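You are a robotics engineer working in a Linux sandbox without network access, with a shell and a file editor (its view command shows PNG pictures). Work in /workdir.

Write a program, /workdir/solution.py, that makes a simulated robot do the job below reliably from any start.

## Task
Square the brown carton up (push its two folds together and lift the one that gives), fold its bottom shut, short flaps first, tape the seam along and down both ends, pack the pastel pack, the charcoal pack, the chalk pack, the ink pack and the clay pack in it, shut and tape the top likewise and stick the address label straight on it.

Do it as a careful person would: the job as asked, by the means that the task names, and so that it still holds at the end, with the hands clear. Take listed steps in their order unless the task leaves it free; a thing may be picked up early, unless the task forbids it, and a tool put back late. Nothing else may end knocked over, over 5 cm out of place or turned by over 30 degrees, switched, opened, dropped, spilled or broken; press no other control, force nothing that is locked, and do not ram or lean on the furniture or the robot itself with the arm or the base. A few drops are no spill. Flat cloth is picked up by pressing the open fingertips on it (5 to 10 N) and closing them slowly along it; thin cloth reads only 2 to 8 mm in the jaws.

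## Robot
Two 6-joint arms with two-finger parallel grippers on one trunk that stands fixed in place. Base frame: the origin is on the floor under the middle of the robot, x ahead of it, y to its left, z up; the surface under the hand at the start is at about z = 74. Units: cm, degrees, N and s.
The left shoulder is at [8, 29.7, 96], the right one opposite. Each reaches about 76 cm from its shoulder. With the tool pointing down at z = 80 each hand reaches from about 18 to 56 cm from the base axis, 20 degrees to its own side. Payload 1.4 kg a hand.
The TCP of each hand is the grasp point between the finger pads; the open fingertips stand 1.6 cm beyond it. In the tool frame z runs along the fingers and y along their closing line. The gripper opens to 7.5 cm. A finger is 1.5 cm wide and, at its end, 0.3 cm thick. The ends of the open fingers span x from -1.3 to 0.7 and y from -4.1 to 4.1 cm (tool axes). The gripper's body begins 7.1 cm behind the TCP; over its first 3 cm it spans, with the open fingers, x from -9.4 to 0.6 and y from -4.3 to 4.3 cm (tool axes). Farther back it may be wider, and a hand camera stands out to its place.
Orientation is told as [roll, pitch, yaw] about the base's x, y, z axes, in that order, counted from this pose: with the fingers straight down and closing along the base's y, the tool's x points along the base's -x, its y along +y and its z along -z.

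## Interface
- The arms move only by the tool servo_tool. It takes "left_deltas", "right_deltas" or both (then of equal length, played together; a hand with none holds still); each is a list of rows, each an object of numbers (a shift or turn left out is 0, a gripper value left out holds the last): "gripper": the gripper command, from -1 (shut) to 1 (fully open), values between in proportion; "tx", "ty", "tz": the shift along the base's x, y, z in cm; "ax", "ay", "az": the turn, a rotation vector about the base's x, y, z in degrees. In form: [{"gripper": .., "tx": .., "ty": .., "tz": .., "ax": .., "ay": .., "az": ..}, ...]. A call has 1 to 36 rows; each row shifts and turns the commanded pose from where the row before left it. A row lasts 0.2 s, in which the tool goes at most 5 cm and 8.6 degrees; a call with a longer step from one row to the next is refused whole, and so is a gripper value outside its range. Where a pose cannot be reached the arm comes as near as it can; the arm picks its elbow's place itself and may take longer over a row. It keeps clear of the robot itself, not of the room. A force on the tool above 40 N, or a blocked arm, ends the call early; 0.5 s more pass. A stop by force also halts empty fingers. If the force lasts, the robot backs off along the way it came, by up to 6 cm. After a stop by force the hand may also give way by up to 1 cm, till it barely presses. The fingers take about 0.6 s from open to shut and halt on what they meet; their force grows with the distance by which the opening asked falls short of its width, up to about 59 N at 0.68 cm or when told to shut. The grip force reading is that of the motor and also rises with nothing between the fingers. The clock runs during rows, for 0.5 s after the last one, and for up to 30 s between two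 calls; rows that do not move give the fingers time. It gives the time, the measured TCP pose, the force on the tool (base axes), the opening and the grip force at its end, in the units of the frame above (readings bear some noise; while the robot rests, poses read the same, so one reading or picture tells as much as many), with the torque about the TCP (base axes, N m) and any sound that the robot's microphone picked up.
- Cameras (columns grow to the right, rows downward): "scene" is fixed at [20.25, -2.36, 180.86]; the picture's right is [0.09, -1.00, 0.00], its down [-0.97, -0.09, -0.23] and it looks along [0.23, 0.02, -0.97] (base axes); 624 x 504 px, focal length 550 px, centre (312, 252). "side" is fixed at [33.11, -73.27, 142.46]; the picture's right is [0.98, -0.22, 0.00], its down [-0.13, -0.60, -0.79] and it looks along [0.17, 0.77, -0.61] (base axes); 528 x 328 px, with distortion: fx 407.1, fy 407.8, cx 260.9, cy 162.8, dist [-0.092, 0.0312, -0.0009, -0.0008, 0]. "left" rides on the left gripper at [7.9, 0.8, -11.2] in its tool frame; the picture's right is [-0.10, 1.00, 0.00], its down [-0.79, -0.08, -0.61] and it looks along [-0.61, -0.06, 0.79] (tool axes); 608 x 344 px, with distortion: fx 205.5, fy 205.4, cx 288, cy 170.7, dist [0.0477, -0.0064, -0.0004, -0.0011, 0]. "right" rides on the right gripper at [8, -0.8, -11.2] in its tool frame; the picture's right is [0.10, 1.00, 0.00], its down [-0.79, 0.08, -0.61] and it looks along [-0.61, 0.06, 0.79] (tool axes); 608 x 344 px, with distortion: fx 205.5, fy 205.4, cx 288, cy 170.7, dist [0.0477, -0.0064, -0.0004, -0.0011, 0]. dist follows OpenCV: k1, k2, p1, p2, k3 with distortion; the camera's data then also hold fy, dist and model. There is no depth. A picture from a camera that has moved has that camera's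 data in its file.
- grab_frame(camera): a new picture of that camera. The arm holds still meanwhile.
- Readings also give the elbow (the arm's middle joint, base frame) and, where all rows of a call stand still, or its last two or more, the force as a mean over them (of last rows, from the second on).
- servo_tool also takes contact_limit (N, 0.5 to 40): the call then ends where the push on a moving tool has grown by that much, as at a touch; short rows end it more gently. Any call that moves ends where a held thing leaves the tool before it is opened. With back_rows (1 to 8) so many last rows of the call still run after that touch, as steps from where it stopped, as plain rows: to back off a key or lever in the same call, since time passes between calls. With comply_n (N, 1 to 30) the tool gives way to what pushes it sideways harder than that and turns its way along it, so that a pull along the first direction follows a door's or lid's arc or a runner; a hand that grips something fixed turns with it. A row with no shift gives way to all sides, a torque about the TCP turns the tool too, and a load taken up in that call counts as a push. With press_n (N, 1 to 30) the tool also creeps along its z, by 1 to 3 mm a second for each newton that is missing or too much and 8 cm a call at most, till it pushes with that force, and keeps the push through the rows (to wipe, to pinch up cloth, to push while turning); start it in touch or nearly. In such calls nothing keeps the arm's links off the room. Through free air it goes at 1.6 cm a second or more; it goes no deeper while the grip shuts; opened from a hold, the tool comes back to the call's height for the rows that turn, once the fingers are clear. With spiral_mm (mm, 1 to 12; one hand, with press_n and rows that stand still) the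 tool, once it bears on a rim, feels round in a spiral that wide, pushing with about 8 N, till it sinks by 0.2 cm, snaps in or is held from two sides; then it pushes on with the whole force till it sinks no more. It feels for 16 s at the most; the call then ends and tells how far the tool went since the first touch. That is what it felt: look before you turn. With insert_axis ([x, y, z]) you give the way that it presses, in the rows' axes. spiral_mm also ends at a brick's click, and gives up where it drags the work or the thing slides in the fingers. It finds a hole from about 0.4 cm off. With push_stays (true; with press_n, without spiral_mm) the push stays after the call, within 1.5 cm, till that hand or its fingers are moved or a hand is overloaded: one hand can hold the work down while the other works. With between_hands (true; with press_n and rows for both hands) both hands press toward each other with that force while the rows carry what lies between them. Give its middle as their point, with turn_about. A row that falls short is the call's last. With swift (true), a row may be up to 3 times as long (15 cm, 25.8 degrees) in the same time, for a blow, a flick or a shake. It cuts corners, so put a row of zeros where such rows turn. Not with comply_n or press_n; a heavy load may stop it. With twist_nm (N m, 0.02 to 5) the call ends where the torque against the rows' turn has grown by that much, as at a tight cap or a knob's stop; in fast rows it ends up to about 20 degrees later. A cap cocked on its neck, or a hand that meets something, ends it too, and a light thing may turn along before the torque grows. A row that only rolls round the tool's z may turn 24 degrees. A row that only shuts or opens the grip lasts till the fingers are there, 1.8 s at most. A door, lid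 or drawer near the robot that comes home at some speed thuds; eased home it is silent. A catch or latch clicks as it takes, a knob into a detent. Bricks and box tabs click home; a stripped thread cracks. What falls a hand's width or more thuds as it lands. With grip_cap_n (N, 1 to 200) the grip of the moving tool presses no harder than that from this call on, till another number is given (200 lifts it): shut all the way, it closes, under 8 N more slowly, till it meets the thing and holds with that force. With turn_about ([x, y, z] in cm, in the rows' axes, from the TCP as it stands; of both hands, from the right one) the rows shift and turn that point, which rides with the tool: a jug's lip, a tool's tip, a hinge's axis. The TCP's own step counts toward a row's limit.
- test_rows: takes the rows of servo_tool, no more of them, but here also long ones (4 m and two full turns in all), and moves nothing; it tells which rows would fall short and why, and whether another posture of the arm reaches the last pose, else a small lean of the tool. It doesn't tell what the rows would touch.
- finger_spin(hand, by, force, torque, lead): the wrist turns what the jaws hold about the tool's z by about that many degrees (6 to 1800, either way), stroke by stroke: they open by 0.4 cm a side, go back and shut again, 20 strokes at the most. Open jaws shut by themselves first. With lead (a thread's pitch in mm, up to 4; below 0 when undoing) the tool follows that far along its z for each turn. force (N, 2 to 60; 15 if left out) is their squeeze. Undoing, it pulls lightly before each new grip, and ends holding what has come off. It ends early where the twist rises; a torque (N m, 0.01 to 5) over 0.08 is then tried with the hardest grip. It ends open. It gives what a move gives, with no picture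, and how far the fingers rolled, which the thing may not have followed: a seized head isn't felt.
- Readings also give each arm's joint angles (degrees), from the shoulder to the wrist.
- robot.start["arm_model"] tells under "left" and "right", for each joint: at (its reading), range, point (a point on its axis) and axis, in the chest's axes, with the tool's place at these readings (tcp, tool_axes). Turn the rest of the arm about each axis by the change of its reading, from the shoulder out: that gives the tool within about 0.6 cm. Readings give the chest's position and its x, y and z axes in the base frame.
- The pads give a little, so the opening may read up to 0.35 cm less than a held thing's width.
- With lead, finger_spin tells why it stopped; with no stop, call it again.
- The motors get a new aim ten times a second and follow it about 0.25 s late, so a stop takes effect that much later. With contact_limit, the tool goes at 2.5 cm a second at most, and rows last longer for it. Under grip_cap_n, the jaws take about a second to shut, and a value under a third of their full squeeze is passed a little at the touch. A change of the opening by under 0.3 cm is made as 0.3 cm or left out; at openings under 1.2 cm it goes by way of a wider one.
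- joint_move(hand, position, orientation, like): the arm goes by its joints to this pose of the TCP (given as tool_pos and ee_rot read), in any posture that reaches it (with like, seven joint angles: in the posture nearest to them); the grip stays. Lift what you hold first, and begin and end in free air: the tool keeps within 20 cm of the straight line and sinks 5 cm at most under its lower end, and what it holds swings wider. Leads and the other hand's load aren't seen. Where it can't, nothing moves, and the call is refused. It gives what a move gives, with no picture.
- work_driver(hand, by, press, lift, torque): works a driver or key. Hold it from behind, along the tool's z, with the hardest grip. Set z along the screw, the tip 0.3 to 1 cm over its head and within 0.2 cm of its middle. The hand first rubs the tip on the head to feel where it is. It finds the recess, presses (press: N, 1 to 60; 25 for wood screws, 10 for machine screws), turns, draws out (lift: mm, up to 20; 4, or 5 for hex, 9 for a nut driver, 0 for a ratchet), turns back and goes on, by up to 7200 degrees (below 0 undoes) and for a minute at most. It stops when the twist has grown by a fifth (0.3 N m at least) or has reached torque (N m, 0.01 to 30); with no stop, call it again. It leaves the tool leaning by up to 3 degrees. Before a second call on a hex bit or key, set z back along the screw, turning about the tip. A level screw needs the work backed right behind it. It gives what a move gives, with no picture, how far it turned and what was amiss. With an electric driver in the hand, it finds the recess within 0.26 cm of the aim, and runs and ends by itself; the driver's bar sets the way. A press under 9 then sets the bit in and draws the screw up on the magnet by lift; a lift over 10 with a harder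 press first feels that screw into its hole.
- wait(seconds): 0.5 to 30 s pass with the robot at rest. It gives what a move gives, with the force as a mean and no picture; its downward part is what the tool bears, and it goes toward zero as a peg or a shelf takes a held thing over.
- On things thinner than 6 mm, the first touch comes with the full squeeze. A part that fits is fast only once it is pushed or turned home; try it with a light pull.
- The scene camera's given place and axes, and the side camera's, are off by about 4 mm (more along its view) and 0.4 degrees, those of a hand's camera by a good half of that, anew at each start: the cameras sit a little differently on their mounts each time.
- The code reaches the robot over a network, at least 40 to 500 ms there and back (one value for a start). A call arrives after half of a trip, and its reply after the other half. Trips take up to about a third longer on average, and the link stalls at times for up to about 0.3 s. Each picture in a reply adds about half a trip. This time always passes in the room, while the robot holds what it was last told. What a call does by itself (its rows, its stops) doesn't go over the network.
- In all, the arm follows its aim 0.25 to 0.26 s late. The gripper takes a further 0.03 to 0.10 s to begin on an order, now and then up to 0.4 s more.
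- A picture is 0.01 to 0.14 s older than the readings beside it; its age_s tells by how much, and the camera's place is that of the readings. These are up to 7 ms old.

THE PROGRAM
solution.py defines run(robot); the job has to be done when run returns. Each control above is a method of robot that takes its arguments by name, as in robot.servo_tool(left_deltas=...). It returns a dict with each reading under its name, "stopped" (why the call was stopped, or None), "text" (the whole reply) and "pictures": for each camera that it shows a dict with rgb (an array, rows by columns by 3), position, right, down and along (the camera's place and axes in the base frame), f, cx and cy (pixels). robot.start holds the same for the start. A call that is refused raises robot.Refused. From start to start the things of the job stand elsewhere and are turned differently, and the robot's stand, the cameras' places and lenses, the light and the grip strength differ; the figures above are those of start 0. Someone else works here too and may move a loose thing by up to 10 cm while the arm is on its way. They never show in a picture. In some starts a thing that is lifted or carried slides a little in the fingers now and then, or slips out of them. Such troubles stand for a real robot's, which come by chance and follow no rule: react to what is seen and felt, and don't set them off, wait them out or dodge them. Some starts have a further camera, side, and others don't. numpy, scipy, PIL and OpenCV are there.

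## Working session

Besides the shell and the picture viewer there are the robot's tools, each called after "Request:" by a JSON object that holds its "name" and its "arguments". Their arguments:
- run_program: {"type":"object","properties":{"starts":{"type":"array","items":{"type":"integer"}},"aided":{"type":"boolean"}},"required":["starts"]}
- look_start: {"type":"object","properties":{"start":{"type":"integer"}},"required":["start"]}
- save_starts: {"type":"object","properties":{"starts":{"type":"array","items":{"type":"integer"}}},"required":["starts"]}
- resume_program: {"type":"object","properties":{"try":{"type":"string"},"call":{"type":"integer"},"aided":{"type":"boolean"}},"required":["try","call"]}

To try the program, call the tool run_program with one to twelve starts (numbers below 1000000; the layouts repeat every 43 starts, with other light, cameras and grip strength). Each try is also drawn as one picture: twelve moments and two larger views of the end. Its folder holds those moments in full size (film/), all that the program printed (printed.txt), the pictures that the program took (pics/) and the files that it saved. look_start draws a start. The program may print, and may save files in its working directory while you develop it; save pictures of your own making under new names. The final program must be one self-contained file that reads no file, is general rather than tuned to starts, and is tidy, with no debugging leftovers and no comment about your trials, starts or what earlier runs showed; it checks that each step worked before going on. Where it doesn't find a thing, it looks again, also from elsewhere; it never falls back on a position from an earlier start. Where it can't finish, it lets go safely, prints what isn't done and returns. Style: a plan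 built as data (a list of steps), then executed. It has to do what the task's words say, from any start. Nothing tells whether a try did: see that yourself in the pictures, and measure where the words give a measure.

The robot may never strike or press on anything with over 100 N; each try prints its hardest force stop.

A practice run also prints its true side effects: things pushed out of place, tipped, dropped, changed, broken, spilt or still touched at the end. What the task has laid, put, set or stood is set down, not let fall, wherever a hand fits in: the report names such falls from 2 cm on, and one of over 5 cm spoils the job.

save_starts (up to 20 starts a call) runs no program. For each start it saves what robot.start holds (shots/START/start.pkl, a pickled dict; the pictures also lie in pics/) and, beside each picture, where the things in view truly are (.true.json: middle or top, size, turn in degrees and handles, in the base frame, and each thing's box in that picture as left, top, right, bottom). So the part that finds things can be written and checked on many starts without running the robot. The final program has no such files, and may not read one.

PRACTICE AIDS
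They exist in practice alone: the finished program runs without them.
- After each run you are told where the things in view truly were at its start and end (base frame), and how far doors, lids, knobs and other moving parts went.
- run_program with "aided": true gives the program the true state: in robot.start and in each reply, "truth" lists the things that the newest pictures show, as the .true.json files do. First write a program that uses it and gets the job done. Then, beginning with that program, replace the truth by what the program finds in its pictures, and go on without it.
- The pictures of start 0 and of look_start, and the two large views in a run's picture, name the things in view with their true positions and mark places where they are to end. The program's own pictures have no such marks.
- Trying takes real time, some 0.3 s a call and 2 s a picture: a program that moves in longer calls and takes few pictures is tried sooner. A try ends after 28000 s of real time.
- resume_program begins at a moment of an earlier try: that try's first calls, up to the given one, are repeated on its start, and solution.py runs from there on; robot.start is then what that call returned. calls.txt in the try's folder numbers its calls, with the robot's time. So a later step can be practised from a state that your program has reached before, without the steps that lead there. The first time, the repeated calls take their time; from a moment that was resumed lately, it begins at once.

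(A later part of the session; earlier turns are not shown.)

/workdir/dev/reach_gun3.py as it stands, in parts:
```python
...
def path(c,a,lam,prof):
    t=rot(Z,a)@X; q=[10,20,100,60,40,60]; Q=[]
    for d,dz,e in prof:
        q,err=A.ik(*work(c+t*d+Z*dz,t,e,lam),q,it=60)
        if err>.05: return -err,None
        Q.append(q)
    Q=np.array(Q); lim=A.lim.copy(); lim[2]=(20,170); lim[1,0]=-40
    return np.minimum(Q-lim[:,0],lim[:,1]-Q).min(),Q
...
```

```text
truly, parts that move: brown carton back bottom flap turns from 90 (shut) to 0 (open) degrees: 0 at the start, -2.2 to 90.6 on the way, 90 at the end; brown carton right bottom flap turns from 90 (shut) to 0 (open) degrees: -0 at the start, -1.7 to 159.4 on the way, 89.7 at the end; brown carton front bottom flap turns from 90 (shut) to 0 (open) degrees: 0 at the start, -12.2 to 90.7 on the way, 90 at the end; brown carton left bottom flap turns from 90 (shut) to 0 (open) degrees: 0 at the start, 0 to 166.2 on the way, 89.7 at the end; brown carton back wall turns from 90 (shut) to 0 (open) degrees: 178 at the start, 45 to 178 on the way, 91 at the end; brown carton right wall turns from 90 (shut) to 0 (open) degrees: 2 at the start, 2 to 98.4 on the way, 89 at the end; brown carton left wall turns from 90 (shut) to 0 (open) degrees: 2 at the start, 2 to 135 on the way, 89 at the end; brown carton back top flap turns from 90 (shut) to 0 (open) degrees: 0 at the start, -1.8 to 90.7 on the way, 89.6 at the end
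The carton is packed, taped and labelled.

start 97: the program ran to its end; ended at 1669 s after 1036 calls; force stops 0; side effects: none; picture: runs/140_start97/film.png
truly, at the start (base frame, cm): brown carton middle [38.4, 6.7, 74.2], turned -86.0 degrees; pastel pack middle [31.5, 28.0, 75.2], turned -15.0 degrees; brown carton inside top [33.9, 6.3, 81.8], turned -86.0 degrees; charcoal pack middle [62.4, 36.3, 75.1], turned -53.0 degrees; chalk pack middle [42.4, 31.6, 75.4], turned -114.0 degrees; ink pack middle [37.9, 42.0, 76.0], turned 98.0 degrees; clay pack middle [58.3, 21.2, 75.2], turned -64.0 degrees; address label middle [73.9, -13.1, 81.5], turned -82.0 degrees; brown carton front bottom flap middle [29.5, 6.0, 74.2], turned to 0.0 degrees (shut 90.0, open 0.0); brown carton back bottom flap middle [30.7, -9.0, 75.1], turned to 0.0 degrees (shut 90.0, open 0.0); brown carton left bottom flap middle [29.6, 9.5, 74.8], turned to 0.0 degrees (shut 90.0, open 0.0); brown carton right bottom flap middle [31.3, -12.4, 74.4], turned to -0.0 degrees (shut 90.0, open 0.0); brown carton back wall middle [39.5, -8.3, 75.1], turned to 178.0 degrees (shut 90.0, open 0.0); brown carton left wall middle [38.1, 10.2, 74.8], turned to 2.0 degrees (shut 90.0, open 0.0); brown carton right wall middle [39.8, -11.8, 74.4], turned to 2.0 degrees (shut 90.0, open 0.0); brown carton front top flap middle [47.2, 7.4, 74.2], turned to 0.0 degrees (shut 90.0, open 0.0)
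truly, at the end (base frame, cm): brown carton middle [32.8, 1.5, 79.2], turned 79.0 degrees; pastel pack middle [43.6, 0.3, 75.9], turned 170.0 degrees; brown carton inside top [40.4, 0.0, 74.8], turned 79.0 degrees; charcoal pack middle [37.7, 0.8, 75.8], turned 169.0 degrees; chalk pack middle [37.2, 1.1, 78.4], turned -100.0 degrees; ink pack middle [44.4, 0.0, 79.1], turned -10.0 degrees; clay pack middle [36.7, 1.5, 80.9], turned -101.0 degrees; address label middle [37.9, 0.0, 84.6], turned -11.0 degrees; brown carton front top flap middle [36.6, 0.8, 84.3], turned to 90.4 degrees (shut 90.0, open 0.0); brown carton right top flap middle [42.0, 7.5, 83.8], turned to 92.2 degrees (shut 90.0, open 0.0); brown carton left top flap middle [38.8, -6.9, 83.3], turned to 99.1 degrees (shut 90.0, open 0.0); brown carton front bottom flap middle [36.6, 0.8, 74.2], turned to 90.0 degrees (shut 90.0, open 0.0); brown carton right wall middle [42.6, 11.3, 79.2], turned to 87.4 degrees (shut 90.0, open 0.0); brown carton back top flap middle [44.3, -0.1, 84.3], turned to 89.5 degrees (shut 90.0, open 0.0); brown carton right bottom flap middle [42.0, 7.5, 74.5], turned to 89.7 degrees (shut 90.0, open 0.0); brown carton left wall middle [38.3, -10.6, 79.2], turned to 87.4 degrees (shut 90.0, open 0.0)
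truly, parts that move: brown carton front bottom flap turns from 90 (shut) to 0 (open) degrees: 0 at the start, -14 to 90.5 on the way, 90 at the end; brown carton back bottom flap turns from 90 (shut) to 0 (open) degrees: 0 at the start, -1.9 to 90.5 on the way, 90 at the end; brown carton left bottom flap turns from 90 (shut) to 0 (open) degrees: 0 at the start, 0 to 167.7 on the way, 89.7 at the end; brown carton right bottom flap turns from 90 (shut) to 0 (open) degrees: -0 at the start, -1.7 to 165.7 on the way, 89.7 at the end; brown carton back wall turns from 90 (shut) to 0 (open) degrees: 178 at the start, 45 to 178 on the way, 92.6 at the end; brown carton left wall turns from 90 (shut) to 0 (open) degrees: 2 at the start, 2 to 135 on the way, 87.4 at the end; brown carton right wall turns from 90 (shut) to 0 (open) degrees: 2 at the start, 2 to 104.1 on the way, 87.4 at the end; brown carton front top flap turns from 90 (shut) to 0 (open) degrees: 0 at the start, -1 to 90.6 on the way, 90.4 at the end
Could not tape the bottom: the tape does not run
Could not check the bottom's tape: the tape does not cover the seam
Could not tape the bottom: the tape does not run
The carton is packed, taped and labelled.

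start 98: the program ran to its end; ended at 1321 s after 784 calls; force stops 0; side effects: none; picture: runs/140_start98/film.png
truly, at the start (base frame, cm): brown carton middle [44.1, 5.9, 74.2], turned -92.0 degrees; pastel pack middle [56.5, 25.2, 75.2], turned -168.0 degrees; brown carton inside top [39.6, 6.0, 81.8], turned -92.0 degrees; charcoal pack middle [41.5, 28.5, 75.1], turned -51.0 degrees; chalk pack middle [64.7, 12.6, 75.4], turned -69.0 degrees; ink pack middle [65.2, 30.9, 76.0], turned -173.0 degrees; clay pack middle [54.3, 35.9, 75.2], turned -23.0 degrees; address label middle [77.2, -23.1, 81.5], turned -84.0 degrees; brown carton back bottom flap middle [34.6, -8.8, 75.1], turned to 0.0 degrees (shut 90.0, open 0.0); brown carton front bottom flap middle [35.2, 6.2, 74.2], turned to 0.0 degrees (shut 90.0, open 0.0); brown carton left bottom flap middle [35.7, 9.7, 74.8], turned to 0.0 degrees (shut 90.0, open 0.0); brown carton back wall middle [43.5, -9.1, 75.1], turned to 178.0 degrees (shut 90.0, open 0.0); brown carton left wall middle [44.2, 9.4, 74.8], turned to 2.0 degrees (shut 90.0, open 0.0); brown carton right wall middle [43.4, -12.6, 74.4], turned to 2.0 degrees (shut 90.0, open 0.0); brown carton left top flap middle [52.7, 9.1, 74.8], turned to 0.0 degrees (shut 90.0, open 0.0); brown carton back top flap middle [52.4, -9.4, 75.1], turned to 0.0 degrees (shut 90.0, open 0.0)
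truly, at the end (base frame, cm): brown carton middle [35.3, 1.3, 79.2], turned 78.0 degrees; pastel pack middle [45.7, -0.4, 75.9], turned -12.0 degrees; brown carton inside top [42.8, -0.3, 74.8], turned 78.0 degrees; chalk pack middle [39.8, 0.6, 78.4], turned -100.0 degrees; ink pack middle [46.8, -1.1, 79.1], turned -13.0 degrees; clay pack middle [39.1, 1.0, 81.0], turned -102.0 degrees; address label middle [40.6, 0.2, 84.5], turned -11.0 degrees; brown carton front top flap middle [39.1, 0.5, 84.3], turned to 90.3 degrees (shut 90.0, open 0.0); brown carton right top flap middle [44.6, 7.2, 83.4], turned to 98.0 degrees (shut 90.0, open 0.0); brown carton left top flap middle [41.2, -7.2, 83.7], turned to 92.9 degrees (shut 90.0, open 0.0); brown carton front bottom flap middle [39.1, 0.5, 74.2], turned to 90.0 degrees (shut 90.0, open 0.0); brown carton right wall middle [45.3, 10.9, 79.2], turned to 87.4 degrees (shut 90.0, open 0.0); brown carton back top flap middle [46.7, -0.5, 84.3], turned to 90.4 degrees (shut 90.0, open 0.0); brown carton left wall middle [40.5, -10.9, 79.2], turned to 87.4 degrees (shut 90.0, open 0.0); brown carton right bottom flap middle [44.6, 7.2, 74.5], turned to 89.7 degrees (shut 90.0, open 0.0); brown carton left bottom flap middle [41.2, -7.2, 74.5], turned to 89.7 degrees (shut 90.0, open 0.0)
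truly, parts that move: brown carton back bottom flap turns from 90 (shut) to 0 (open) degrees: 0 at the start, -0.2 to 90.4 on the way, 90 at the end; brown carton front bottom flap turns from 90 (shut) to 0 (open) degrees: 0 at the start, -14.1 to 90.5 on the way, 90 at the end; brown carton left bottom flap turns from 90 (shut) to 0 (open) degrees: 0 at the start, 0 to 167.1 on the way, 89.7 at the end; brown carton back wall turns from 90 (shut) to 0 (open) degrees: 178 at the start, 45 to 178 on the way, 92.6 at the end; brown carton left wall turns from 90 (shut) to 0 (open) degrees: 2 at the start, 2 to 135 on the way, 87.4 at the end; brown carton right wall turns from 90 (shut) to 0 (open) degrees: 2 at the start, 2 to 100.3 on the way, 87.4 at the end; brown carton left top flap turns from 90 (shut) to 0 (open) degrees: 0 at the start, -1.4 to 158.2 on the way, 92.9 at the end; brown carton back top flap turns from 90 (shut) to 0 (open) degrees: 0 at the start, -1.2 to 90.5 on the way, 90.4 at the end
The carton is packed, taped and labelled.

start 99: the program ran to its end; ended at 1349 s after 813 calls; force stops 0; side effects: none; picture: runs/140_start99/film.png
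truly, at the start (base frame, cm): brown carton middle [40.5, 5.5, 74.2], turned -90.0 degrees; pastel pack middle [34.0, 27.6, 75.2], turned -73.0 degrees; brown carton inside top [36.0, 5.5, 81.8], turned -90.0 degrees; charcoal pack middle [39.7, 39.9, 75.1], turned -93.0 degrees; chalk pack middle [44.9, 21.3, 75.4], turned 89.0 degrees; ink pack middle [49.2, 31.2, 76.0], turned 94.0 degrees; clay pack middle [61.4, 36.4, 75.2], turned -88.0 degrees; address label middle [64.5, -21.0, 81.5], turned -90.0 degrees; brown carton back bottom flap middle [31.6, -9.5, 75.1], turned to 0.0 degrees (shut 90.0, open 0.0); brown carton front bottom flap middle [31.6, 5.5, 74.2], turned to 0.0 degrees (shut 90.0, open 0.0); brown carton left bottom flap middle [32.0, 9.0, 74.8], turned to 0.0 degrees (shut 90.0, open 0.0); brown carton back wall middle [40.5, -9.5, 75.1], turned to 178.0 degrees (shut 90.0, open 0.0); brown carton left wall middle [40.5, 9.0, 74.8], turned to 2.0 degrees (shut 90.0, open 0.0); brown carton back top flap middle [49.4, -9.5, 75.1], turned to 0.0 degrees (shut 90.0, open 0.0); brown carton front top flap middle [49.4, 5.5, 74.2], turned to 0.0 degrees (shut 90.0, open 0.0); brown carton left top flap middle [49.0, 9.0, 74.8], turned to 0.0 degrees (shut 90.0, open 0.0)
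truly, at the end (base frame, cm): brown carton middle [32.7, 1.2, 79.2], turned 80.0 degrees; pastel pack middle [43.0, -0.5, 75.9], turned 169.0 degrees; brown carton inside top [40.3, -0.2, 74.8], turned 80.0 degrees; charcoal pack middle [36.7, 1.4, 75.8], turned 170.0 degrees; chalk pack middle [37.2, 0.6, 78.4], turned 80.0 degrees; ink pack middle [44.3, -1.0, 79.1], turned -9.0 degrees; clay pack middle [36.4, 0.7, 81.0], turned -101.0 degrees; address label middle [37.7, 0.2, 84.5], turned -11.0 degrees; brown carton front top flap middle [36.5, 0.5, 84.3], turned to 90.4 degrees (shut 90.0, open 0.0); brown carton right top flap middle [41.7, 7.2, 83.7], turned to 93.5 degrees (shut 90.0, open 0.0); brown carton left top flap middle [38.9, -7.3, 83.8], turned to 92.4 degrees (shut 90.0, open 0.0); brown carton front bottom flap middle [36.5, 0.5, 74.2], turned to 90.0 degrees (shut 90.0, open 0.0); brown carton right wall middle [42.3, 11.0, 79.2], turned to 89.0 degrees (shut 90.0, open 0.0); brown carton back top flap middle [44.1, -0.6, 84.3], turned to 90.4 degrees (shut 90.0, open 0.0); brown carton right bottom flap middle [41.7, 7.2, 74.5], turned to 89.7 degrees (shut 90.0, open 0.0); brown carton left wall middle [38.3, -11.1, 79.2], turned to 89.0 degrees (shut 90.0, open 0.0)
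truly, parts that move: brown carton back bottom flap turns from 90 (shut) to 0 (open) degrees: 0 at the start, -1.2 to 90.7 on the way, 90 at the end; brown carton front bottom flap turns from 90 (shut) to 0 (open) degrees: 0 at the start, -13.9 to 90.8 on the way, 90 at the end; brown carton left bottom flap turns from 90 (shut) to 0 (open) degrees: 0 at the start, 0 to 167.5 on the way, 89.7 at the end; brown carton back wall turns from 90 (shut) to 0 (open) degrees: 178 at the start, 45 to 178 on the way, 91 at the end; brown carton left wall turns from 90 (shut) to 0 (open) degrees: 2 at the start, 2 to 135 on the way, 89 at the end; brown carton back top flap turns from 90 (shut) to 0 (open) degrees: 0 at the start, -3.5 to 90.6 on the way, 90.4 at the end; brown carton front top flap turns from 90 (shut) to 0 (open) degrees: 0 at the start, -0.9 to 90.6 on the way, 90.4 at the end; brown carton left top flap turns from 90 (shut) to 0 (open) degrees: 0 at the start, -1.4 to 156.3 on the way, 92.4 at the end
Could not pack the charcoal pack: the move was stopped: stopped in row 5 (left hand): the held thing left the tool; the commanded pose is now the measured one
Could not pack the clay pack: the move was stopped: stopped in row 1 (left hand): the held thing left the tool; the commanded pose is now the measured one
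The carton is packed, taped and labelled.

start 100: the program ran to its end; ended at 307 s after 159 calls; force stops 0; side effects: none; picture: runs/140_start100/film.png
truly, at the start (base frame, cm): brown carton middle [40.5, 5.5, 74.2], turned -90.0 degrees; pastel pack middle [41.9, 34.0, 75.2], turned 176.0 degrees; brown carton inside top [36.0, 5.5, 81.8], turned -90.0 degrees; charcoal pack middle [29.4, 36.5, 75.1], turned -10.0 degrees; chalk pack middle [49.9, 24.0, 75.4], turned 163.0 degrees; ink pack middle [63.9, 35.6, 76.0], turned 16.0 degrees; clay pack middle [57.9, 13.8, 75.2], turned -103.0 degrees; address label middle [64.5, -21.0, 81.5], turned -90.0 degrees; brown carton back bottom flap middle [31.6, -9.5, 75.1], turned to 0.0 degrees (shut 90.0, open 0.0); brown carton front bottom flap middle [31.6, 5.5, 74.2], turned to 0.0 degrees (shut 90.0, open 0.0); brown carton back wall middle [40.5, -9.5, 75.1], turned to 178.0 degrees (shut 90.0, open 0.0); brown carton left bottom flap middle [32.0, 9.0, 74.8], turned to 0.0 degrees (shut 90.0, open 0.0); brown carton left wall middle [40.5, 9.0, 74.8], turned to 2.0 degrees (shut 90.0, open 0.0); brown carton left top flap middle [49.0, 9.0, 74.8], turned to 0.0 degrees (shut 90.0, open 0.0); brown carton back top flap middle [49.4, -9.5, 75.1], turned to 0.0 degrees (shut 90.0, open 0.0); brown carton front top flap middle [49.4, 5.5, 74.2], turned to 0.0 degrees (shut 90.0, open 0.0)
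truly, at the end (base frame, cm): brown carton middle [33.1, -16.7, 74.6], turned -70.0 degrees; pastel pack middle [41.9, 34.0, 75.2], turned 176.0 degrees; brown carton inside top [29.0, -18.5, 82.2], turned -70.0 degrees; charcoal pack middle [29.4, 36.5, 75.1], turned -10.0 degrees; chalk pack middle [49.9, 24.0, 75.4], turned 163.0 degrees; ink pack middle [63.9, 35.6, 76.0], turned 16.0 degrees; clay pack middle [57.9, 13.8, 75.2], turned -104.0 degrees; address label middle [64.5, -21.0, 81.5], turned -90.0 degrees; brown carton back bottom flap middle [29.8, -33.9, 75.0], turned to -1.1 degrees (shut 90.0, open 0.0); brown carton front bottom flap middle [24.7, -19.7, 74.6], turned to 0.4 degrees (shut 90.0, open 0.0); brown carton left bottom flap middle [23.9, -16.3, 75.3], turned to -0.1 degrees (shut 90.0, open 0.0); brown carton back wall middle [38.1, -30.9, 74.9], turned to 178.0 degrees (shut 90.0, open 0.0); brown carton left wall middle [31.9, -13.5, 75.3], turned to 2.0 degrees (shut 90.0, open 0.0); brown carton left top flap middle [39.9, -10.6, 75.3], turned to -0.1 degrees (shut 90.0, open 0.0); red tape gun middle [43.7, -29.7, 78.0], turned 3.0 degrees; yellow t-shirt middle [48.5, -57.2, 77.0], its own corners (two of the hem, then the upper outer ends) [[52.2, -67.4, 74.2], [51.1, -53.3, 74.1], [43.7, -56.6, 74.1], [52.5, -59.7, 76.1]], the middle of its top edge [49.5, -65.5, 76.5], 20% lying open
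truly, parts that move: brown carton back bottom flap turns from 90 (shut) to 0 (open) degrees: 0 at the start, -2 to 0 on the way, -1.1 at the end; brown carton front bottom flap turns from 90 (shut) to 0 (open) degrees: 0 at the start, 0 to 3 on the way, 0.4 at the end; brown carton back wall turns from 90 (shut) to 0 (open) degrees: 178 at the start, 145.9 to 178 on the way, 178 at the end; brown carton left bottom flap turns from 90 (shut) to 0 (open) degrees: 0 at the start, -2.5 to 0 on the way, -0.1 at the end; brown carton left wall turns from 90 (shut) to 0 (open) degrees: 2 at the start, 2 to 34.1 on the way, 2 at the end; brown carton left top flap turns from 90 (shut) to 0 (open) degrees: 0 at the start, -4 to 0 on the way, -0.1 at the end; brown carton back top flap turns from 90 (shut) to 0 (open) degrees: 0 at the start, -0.2 to 0.4 on the way, 0.4 at the end; brown carton front top flap turns from 90 (shut) to 0 (open) degrees: 0 at the start, 0 to 1.2 on the way, 0.4 at the end
Could not stand it bottom up: the move was stopped: stopped in row 26 (left hand): the arm was blocked (arm near the robot's body); the commanded pose is now the measured one
Could not stand it bottom up: the fingers missed the flap
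Could not stand it bottom up: the fingers missed the flap
Not done: stand it bottom up; fold the bottom's right short flap; fold the bottom's left short flap; fold the bottom's far long flap; fold the bottom's near long flap; tape the bottom; check the bottom's tape; turn it over; pack the pastel pack; pack the charcoal pack; pack the chalk pack; pack the ink pack; pack the clay pack; fold the top's right short flap; fold the top's left short flap; fold the top's far long flap; fold the top's near long flap; tape the top; check the top's tape; take the label; lay the label on; press the label down
```

```bash
cd /workdir; ls runs/140_start87 | head; ls runs/140_start87/pics | tail -20; ls runs/140_start87/film; head -c 600 $(ls runs/140_start87/pics/*.json | tail -1); grep -c . runs/140_start87/calls.txt
```

```text
calls.txt
film
film.png
pics
printed.txt
solution.py
349_scene.json
349_scene.png
351_scene.json
351_scene.png
361_scene.json
361_scene.png
362_scene.json
362_scene.png
364_scene.json
364_scene.png
365_scene.json
365_scene.png
366_scene.json
366_scene.png
380_scene.json
380_scene.png
382_right.json
382_right.png
394_scene.json
394_scene.png
00_0s.png
01_72s.png
02_137s.png
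03_272s.png
04_373s.png
05_412s.png
06_460s.png
07_499s.png
08_530s.png
09_560s.png
10_570s.png
11_625s.png
{"position": [2.15, 1.19, 148.98], "right": [0.1733, -0.9849, 0.0], "down": [-0.8429, -0.1483, -0.5173], "along": [0.5094, 0.0896, -0.8558], "f": 299.5, "cx": 312.0, "cy": 252.0, "age_s": 0.025}361
```

View /workdir/runs/140_start100/film.png

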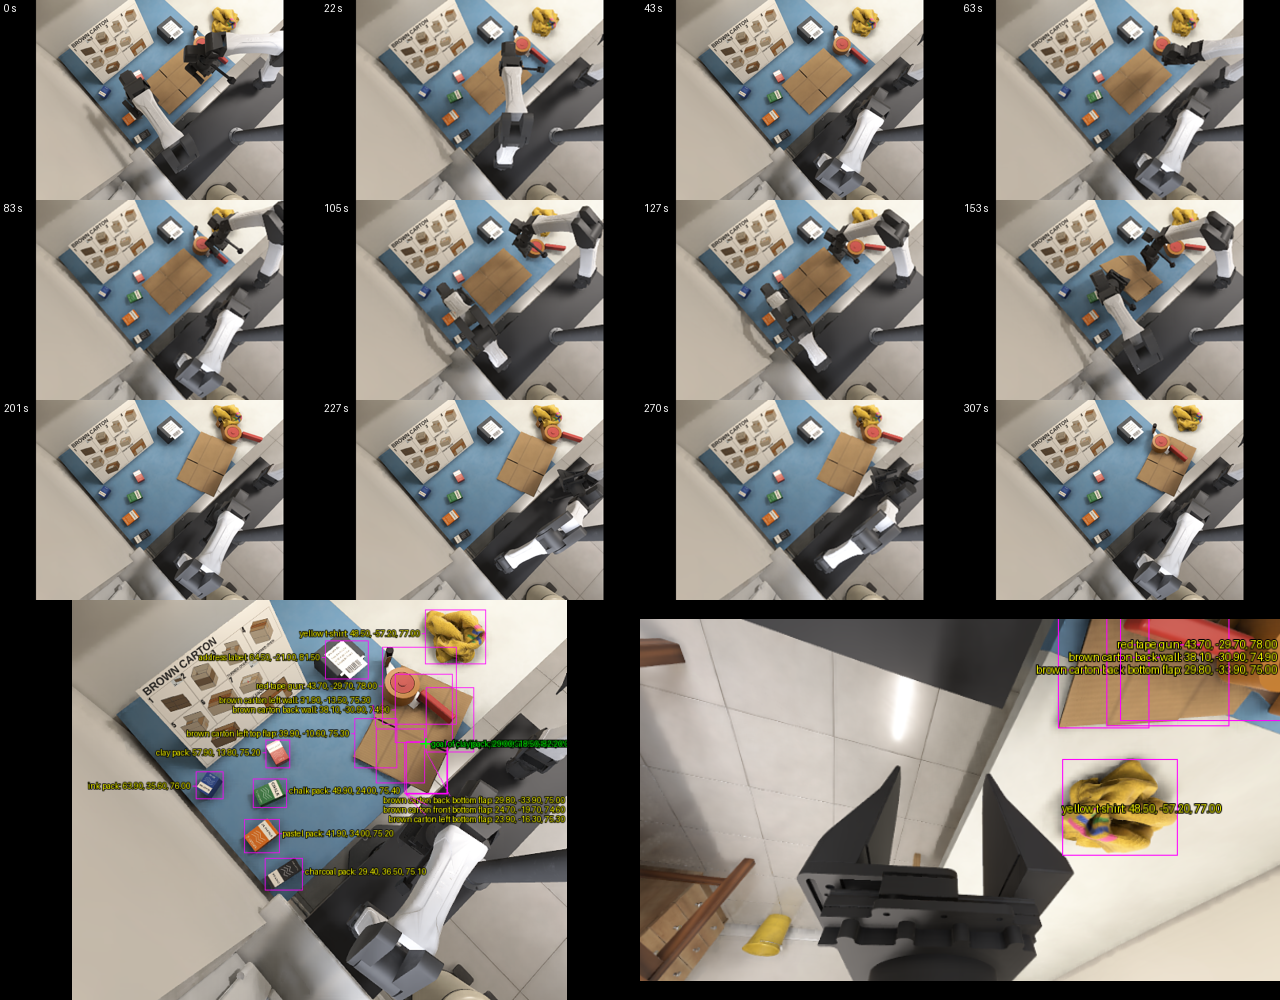

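```bash
cd /workdir; mkdir -p v; for s in 87 92; do echo == $s; grep -n grab runs/140_start$s/calls.txt | tail -22 | awk '{printf "%s(%s) ",$1,$2}'; echo; ls runs/140_start$s/pics/*.png | sort -t/ -k4 -n | tail -22 | xargs -n1 basename | tr '\n' ' '; echo; done; cat mont.py
```

```text
== 87
266:266(460.4) 268:268(466.2) 274:274(474.8) 276:276(478.4) 286:286(490.2) 287:287(490.5) 289:289(498.9) 290:290(499.6) 291:291(501.2) 305:305(530.0) 306:306(530.8) 308:308(535.1) 316:316(544.9) 318:318(548.6) 328:328(560.5) 329:329(560.8) 331:331(568.9) 332:332(569.6) 333:333(571.4) 347:347(600.2) 349:349(605.5) 361:361(624.9) 
298_scene.png 300_right.png 306_scene.png 308_scene.png 318_scene.png 319_scene.png 321_scene.png 322_scene.png 323_scene.png 338_scene.png 339_scene.png 341_right.png 349_scene.png 351_scene.png 361_scene.png 362_scene.png 364_scene.png 365_scene.png 366_scene.png 380_scene.png 382_right.png 394_scene.png 
== 92
612:612(1024.0) 614:614(1027.7) 624:624(1038.5) 625:625(1038.8) 627:627(1047.0) 641:641(1075.1) 642:642(1075.6) 643:643(1076.0) 644:644(1076.3) 646:646(1079.8) 654:654(1089.7) 656:656(1093.2) 666:666(1103.9) 667:667(1104.2) 669:669(1112.7) 683:683(1141.4) 684:684(1141.8) 685:685(1142.1) 687:687(1147.5) 699:699(1167.4) 700:700(1168.2) 701:701(1168.7) 
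645_scene.png 647_scene.png 657_scene.png 658_scene.png 660_scene.png 674_scene.png 675_scene.png 676_scene.png 677_side.png 679_right.png 687_scene.png 689_scene.png 699_scene.png 700_scene.png 702_scene.png 716_scene.png 717_scene.png 718_side.png 720_right.png 732_scene.png 733_scene.png 734_side.png 
import sys,cv2,numpy as np,glob,os
# usage: mont.py out cols scale files...
out,cols,sc=sys.argv[1],int(sys.argv[2]),float(sys.argv[3])
ims=[]
for f in sys.argv[4:]:
    crop=None
    if '@' in f: f,c=f.split('@'); crop=list(map(int,c.split(',')))
    f=sorted(glob.glob(f))[0]; a=cv2.imread(f)
    if crop: a=a[crop[1]:crop[3],crop[0]:crop[2]]
    a=cv2.resize(a,None,fx=sc,fy=sc,interpolation=cv2.INTER_CUBIC if sc>1 else cv2.INTER_AREA)
    cv2.putText(a,os.path.basename(f)[:-4],(3,14),0,0.45,(0,255,255),1)
    ims.append(a)
H=max(a.shape[0] for a in ims);W=max(a.shape[1] for a in ims)
rows=(len(ims)+cols-1)//cols
M=np.zeros((rows*H,cols*W,3),np.uint8)
for i,a in enumerate(ims): M[i//cols*H:i//cols*H+a.shape[0],i%cols*W:i%cols*W+a.shape[1]]=a
cv2.imwrite(out,M)
```

```bash
cd /workdir; python3 mont.py v/m.png 3 1 runs/140_start87/pics/319_scene.png runs/140_start87/pics/322_scene.png runs/140_start87/pics/365_scene.png runs/140_start92/pics/647_scene.png runs/140_start92/pics/658_scene.png runs/140_start92/pics/660_scene.png; cat runs/140_start92/pics/660_scene.json
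```

```text
{"position": [28.87, -31.42, 175.34], "right": [0.9007, -0.4345, 0.0], "down": [-0.3903, -0.809, -0.4396], "along": [0.191, 0.3959, -0.8982], "f": 609.7, "cx": 312.0, "cy": 252.0, "age_s": 0.07}
```

View /workdir/v/m.png

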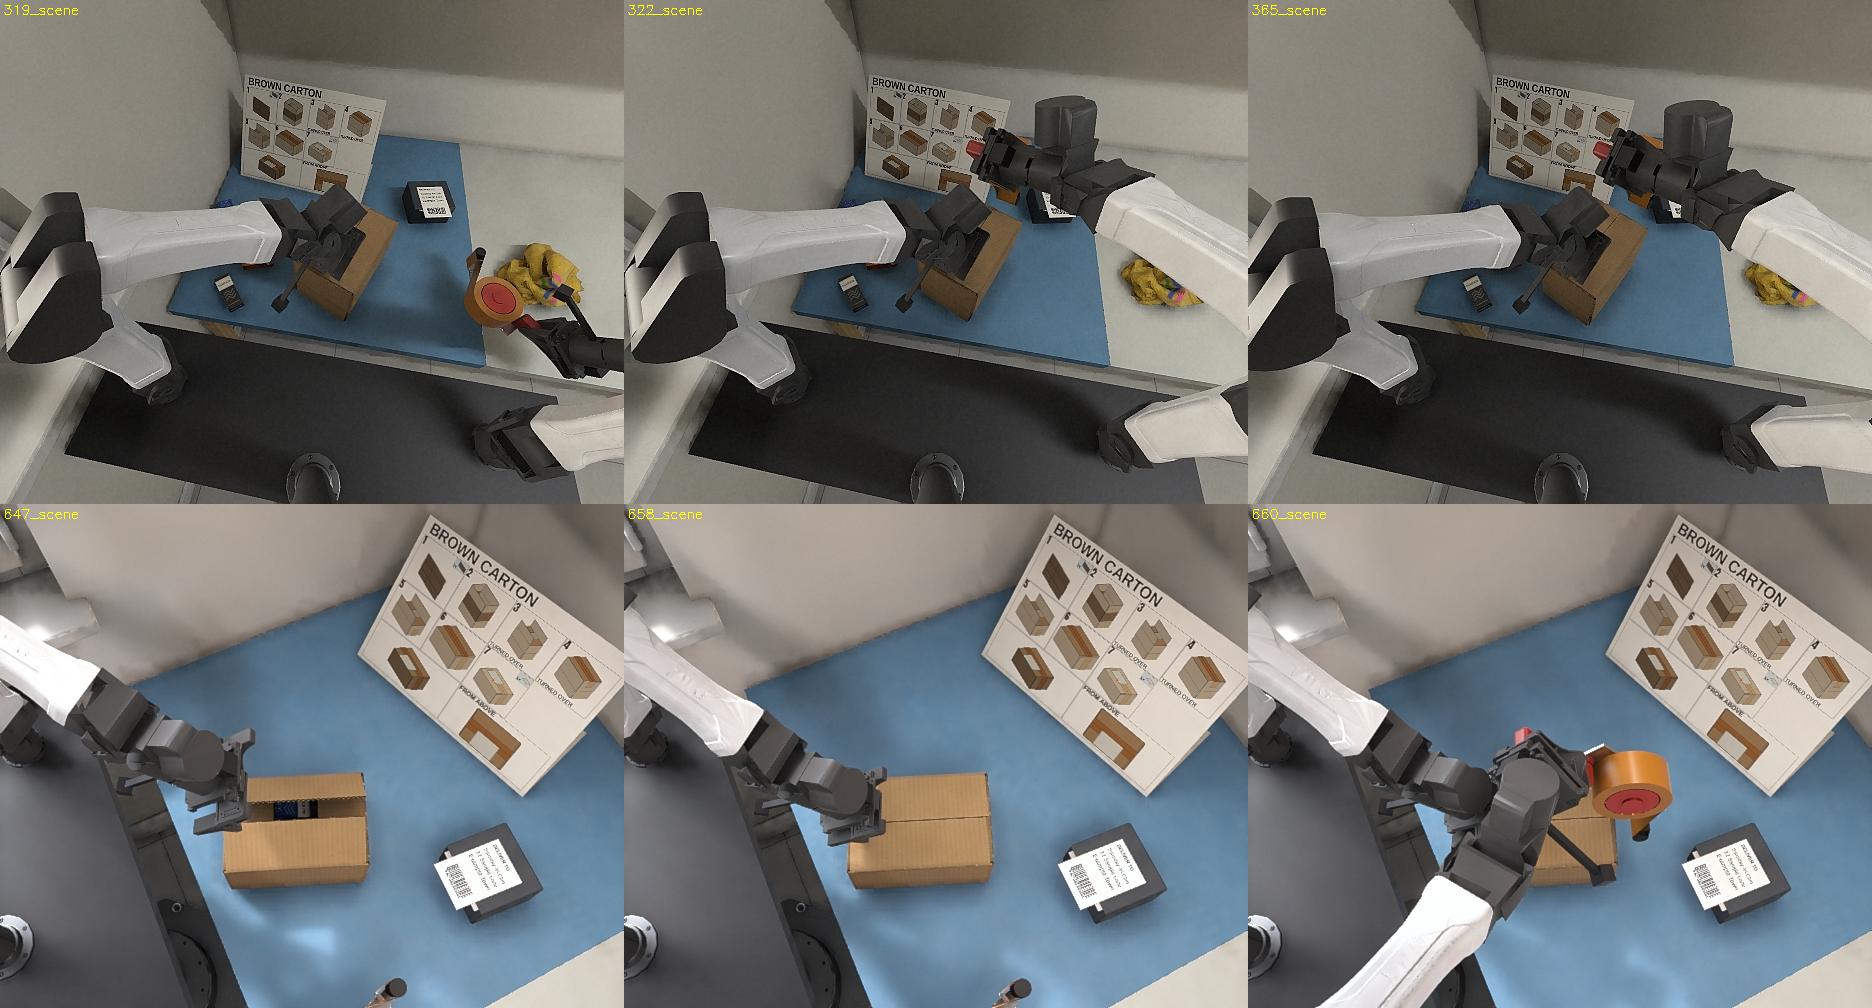

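```bash
cd /workdir; cat > dev/seq.py <<'EOF'
"""seq.py run : left,right,scene picture triples (tape checks)"""
import sys,glob,os
P=sorted(glob.glob('/workdir/runs/%s/pics/*.png'%sys.argv[1]),key=lambda p:int(os.path.basename(p).split('_')[0]))
c=[os.path.basename(p)[:-4].split('_')[1] for p in P]
for i in range(len(P)-2):
    if c[i:i+3]==['left','right','scene'] and i>10: print(*P[i:i+3],end=' ')
EOF
for s in 86 94 97; do python3 dev/seq.py 140_start$s | xargs -n1 basename | tr '\n' ' '; echo; done; python3 mont.py v/m.png 3 0.8 $(python3 dev/seq.py 140_start86)
```

```text
353_left.png 355_right.png 356_scene.png 493_left.png 495_right.png 496_scene.png 888_left.png 890_right.png 891_scene.png 1035_left.png 1037_right.png 1038_scene.png 1189_left.png 1191_right.png 1192_scene.png 
372_left.png 374_right.png 375_scene.png 799_left.png 801_right.png 802_scene.png 943_left.png 945_right.png 946_scene.png 1083_left.png 1085_right.png 1086_scene.png 
403_left.png 405_right.png 406_scene.png 595_left.png 597_right.png 598_scene.png 991_left.png 993_right.png 994_scene.png 
```

View /workdir/v/m.png

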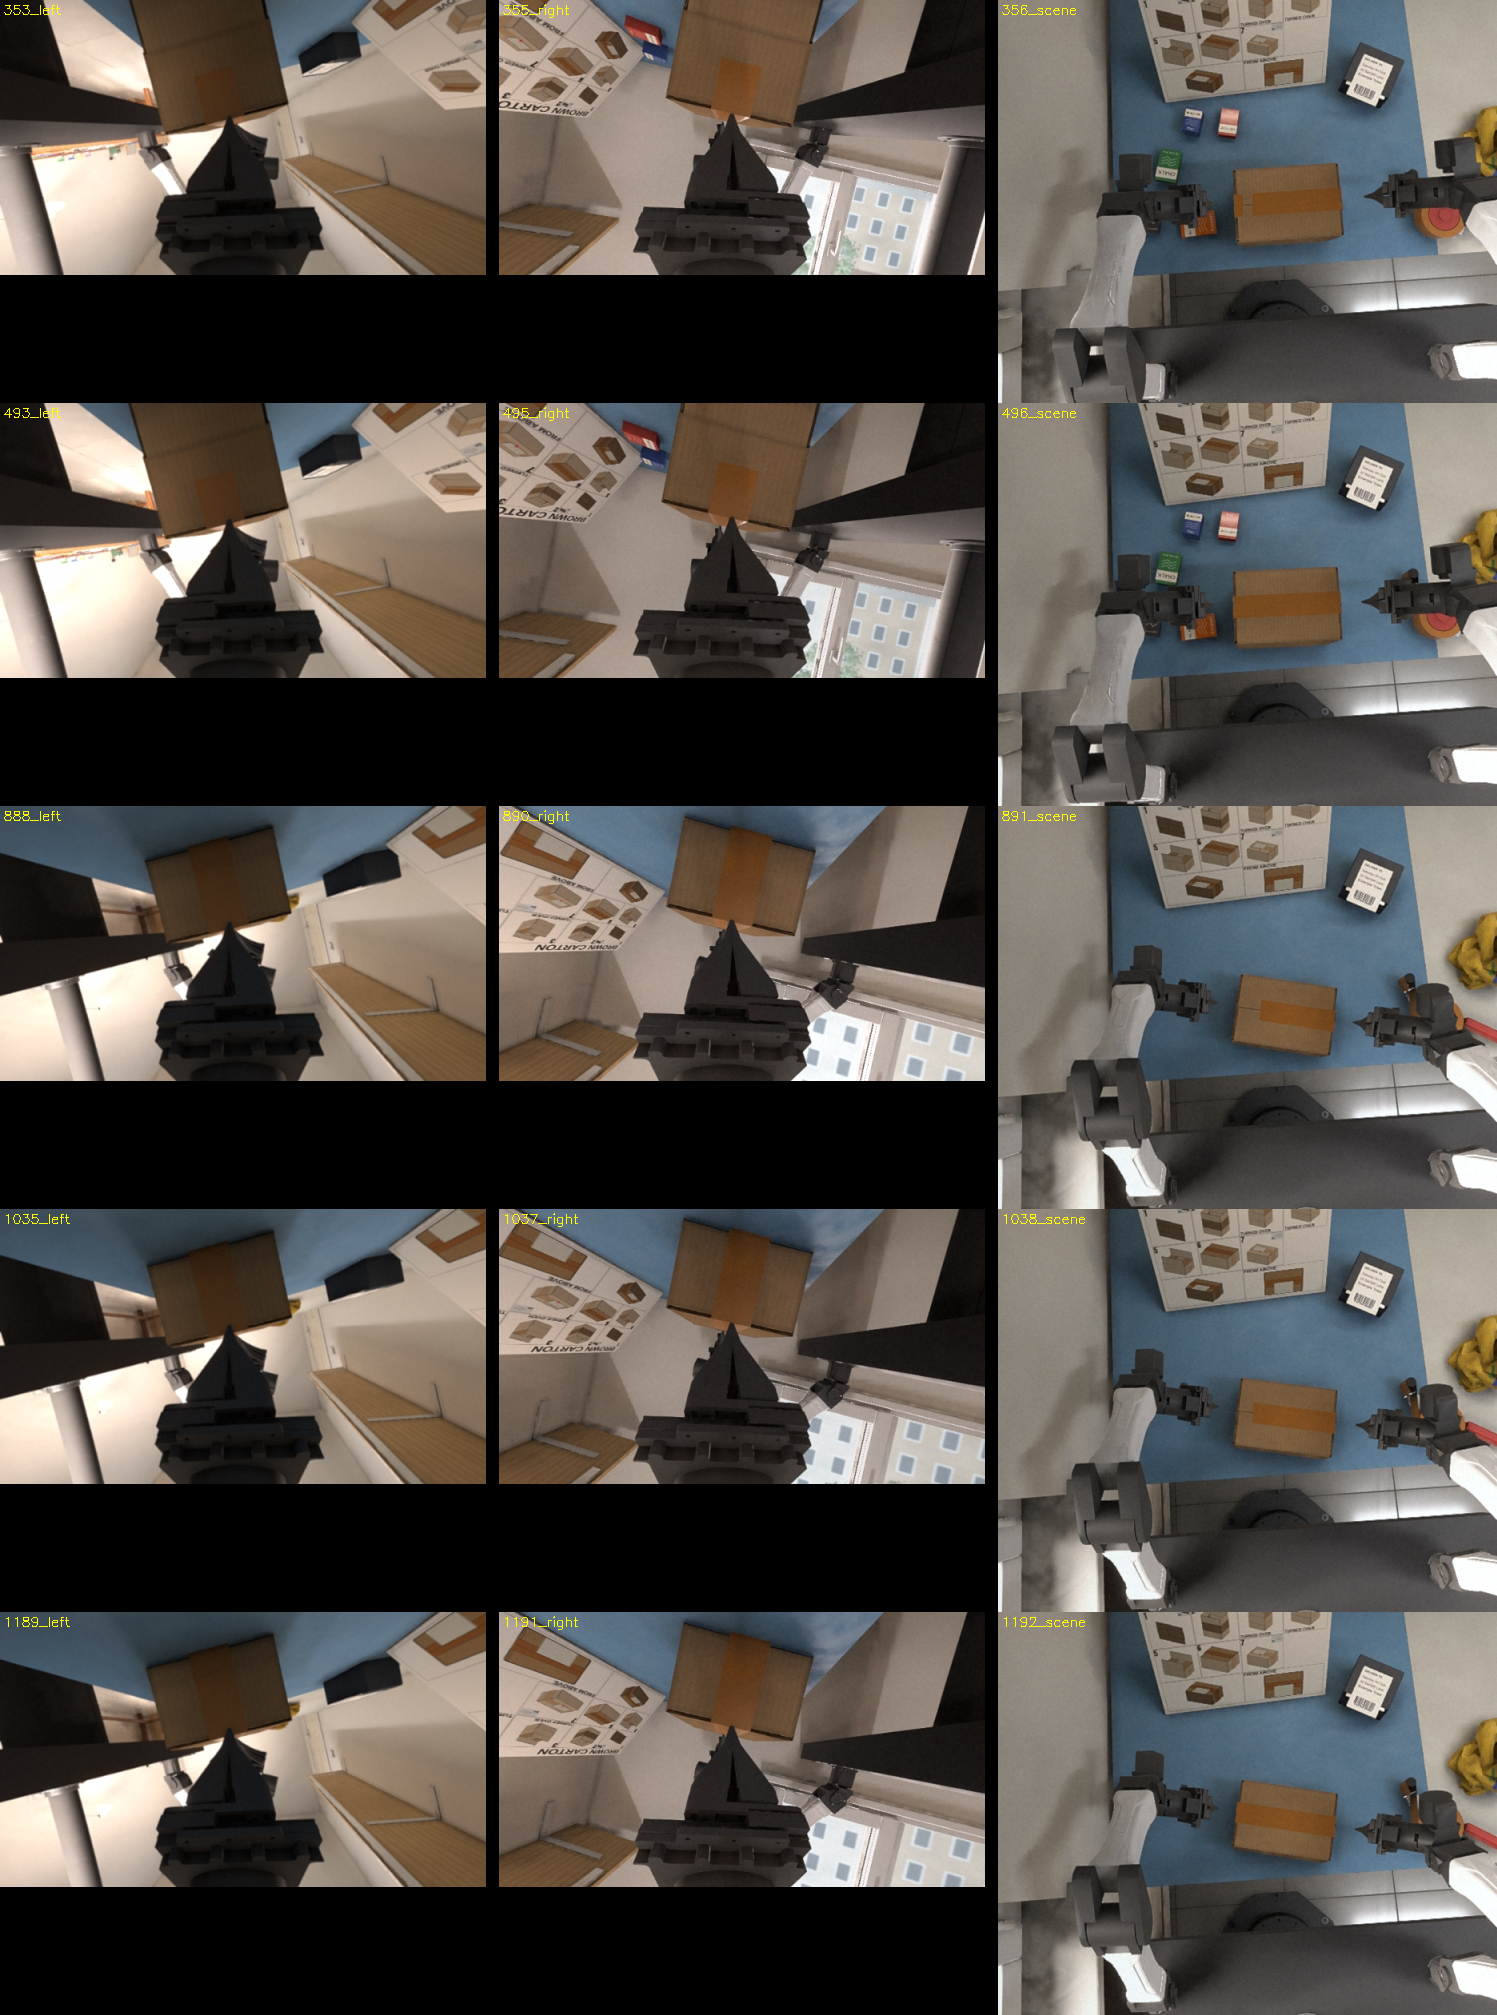

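```bash
cd /workdir; P=runs/140_start94/pics; Q=runs/140_start97/pics; python3 mont.py v/m.png 4 0.7 $P/801_right.png $P/802_scene.png $P/946_scene.png $P/1086_scene.png $Q/403_left.png $Q/405_right.png $Q/406_scene.png $Q/598_scene.png
```

```text
(no output)
```

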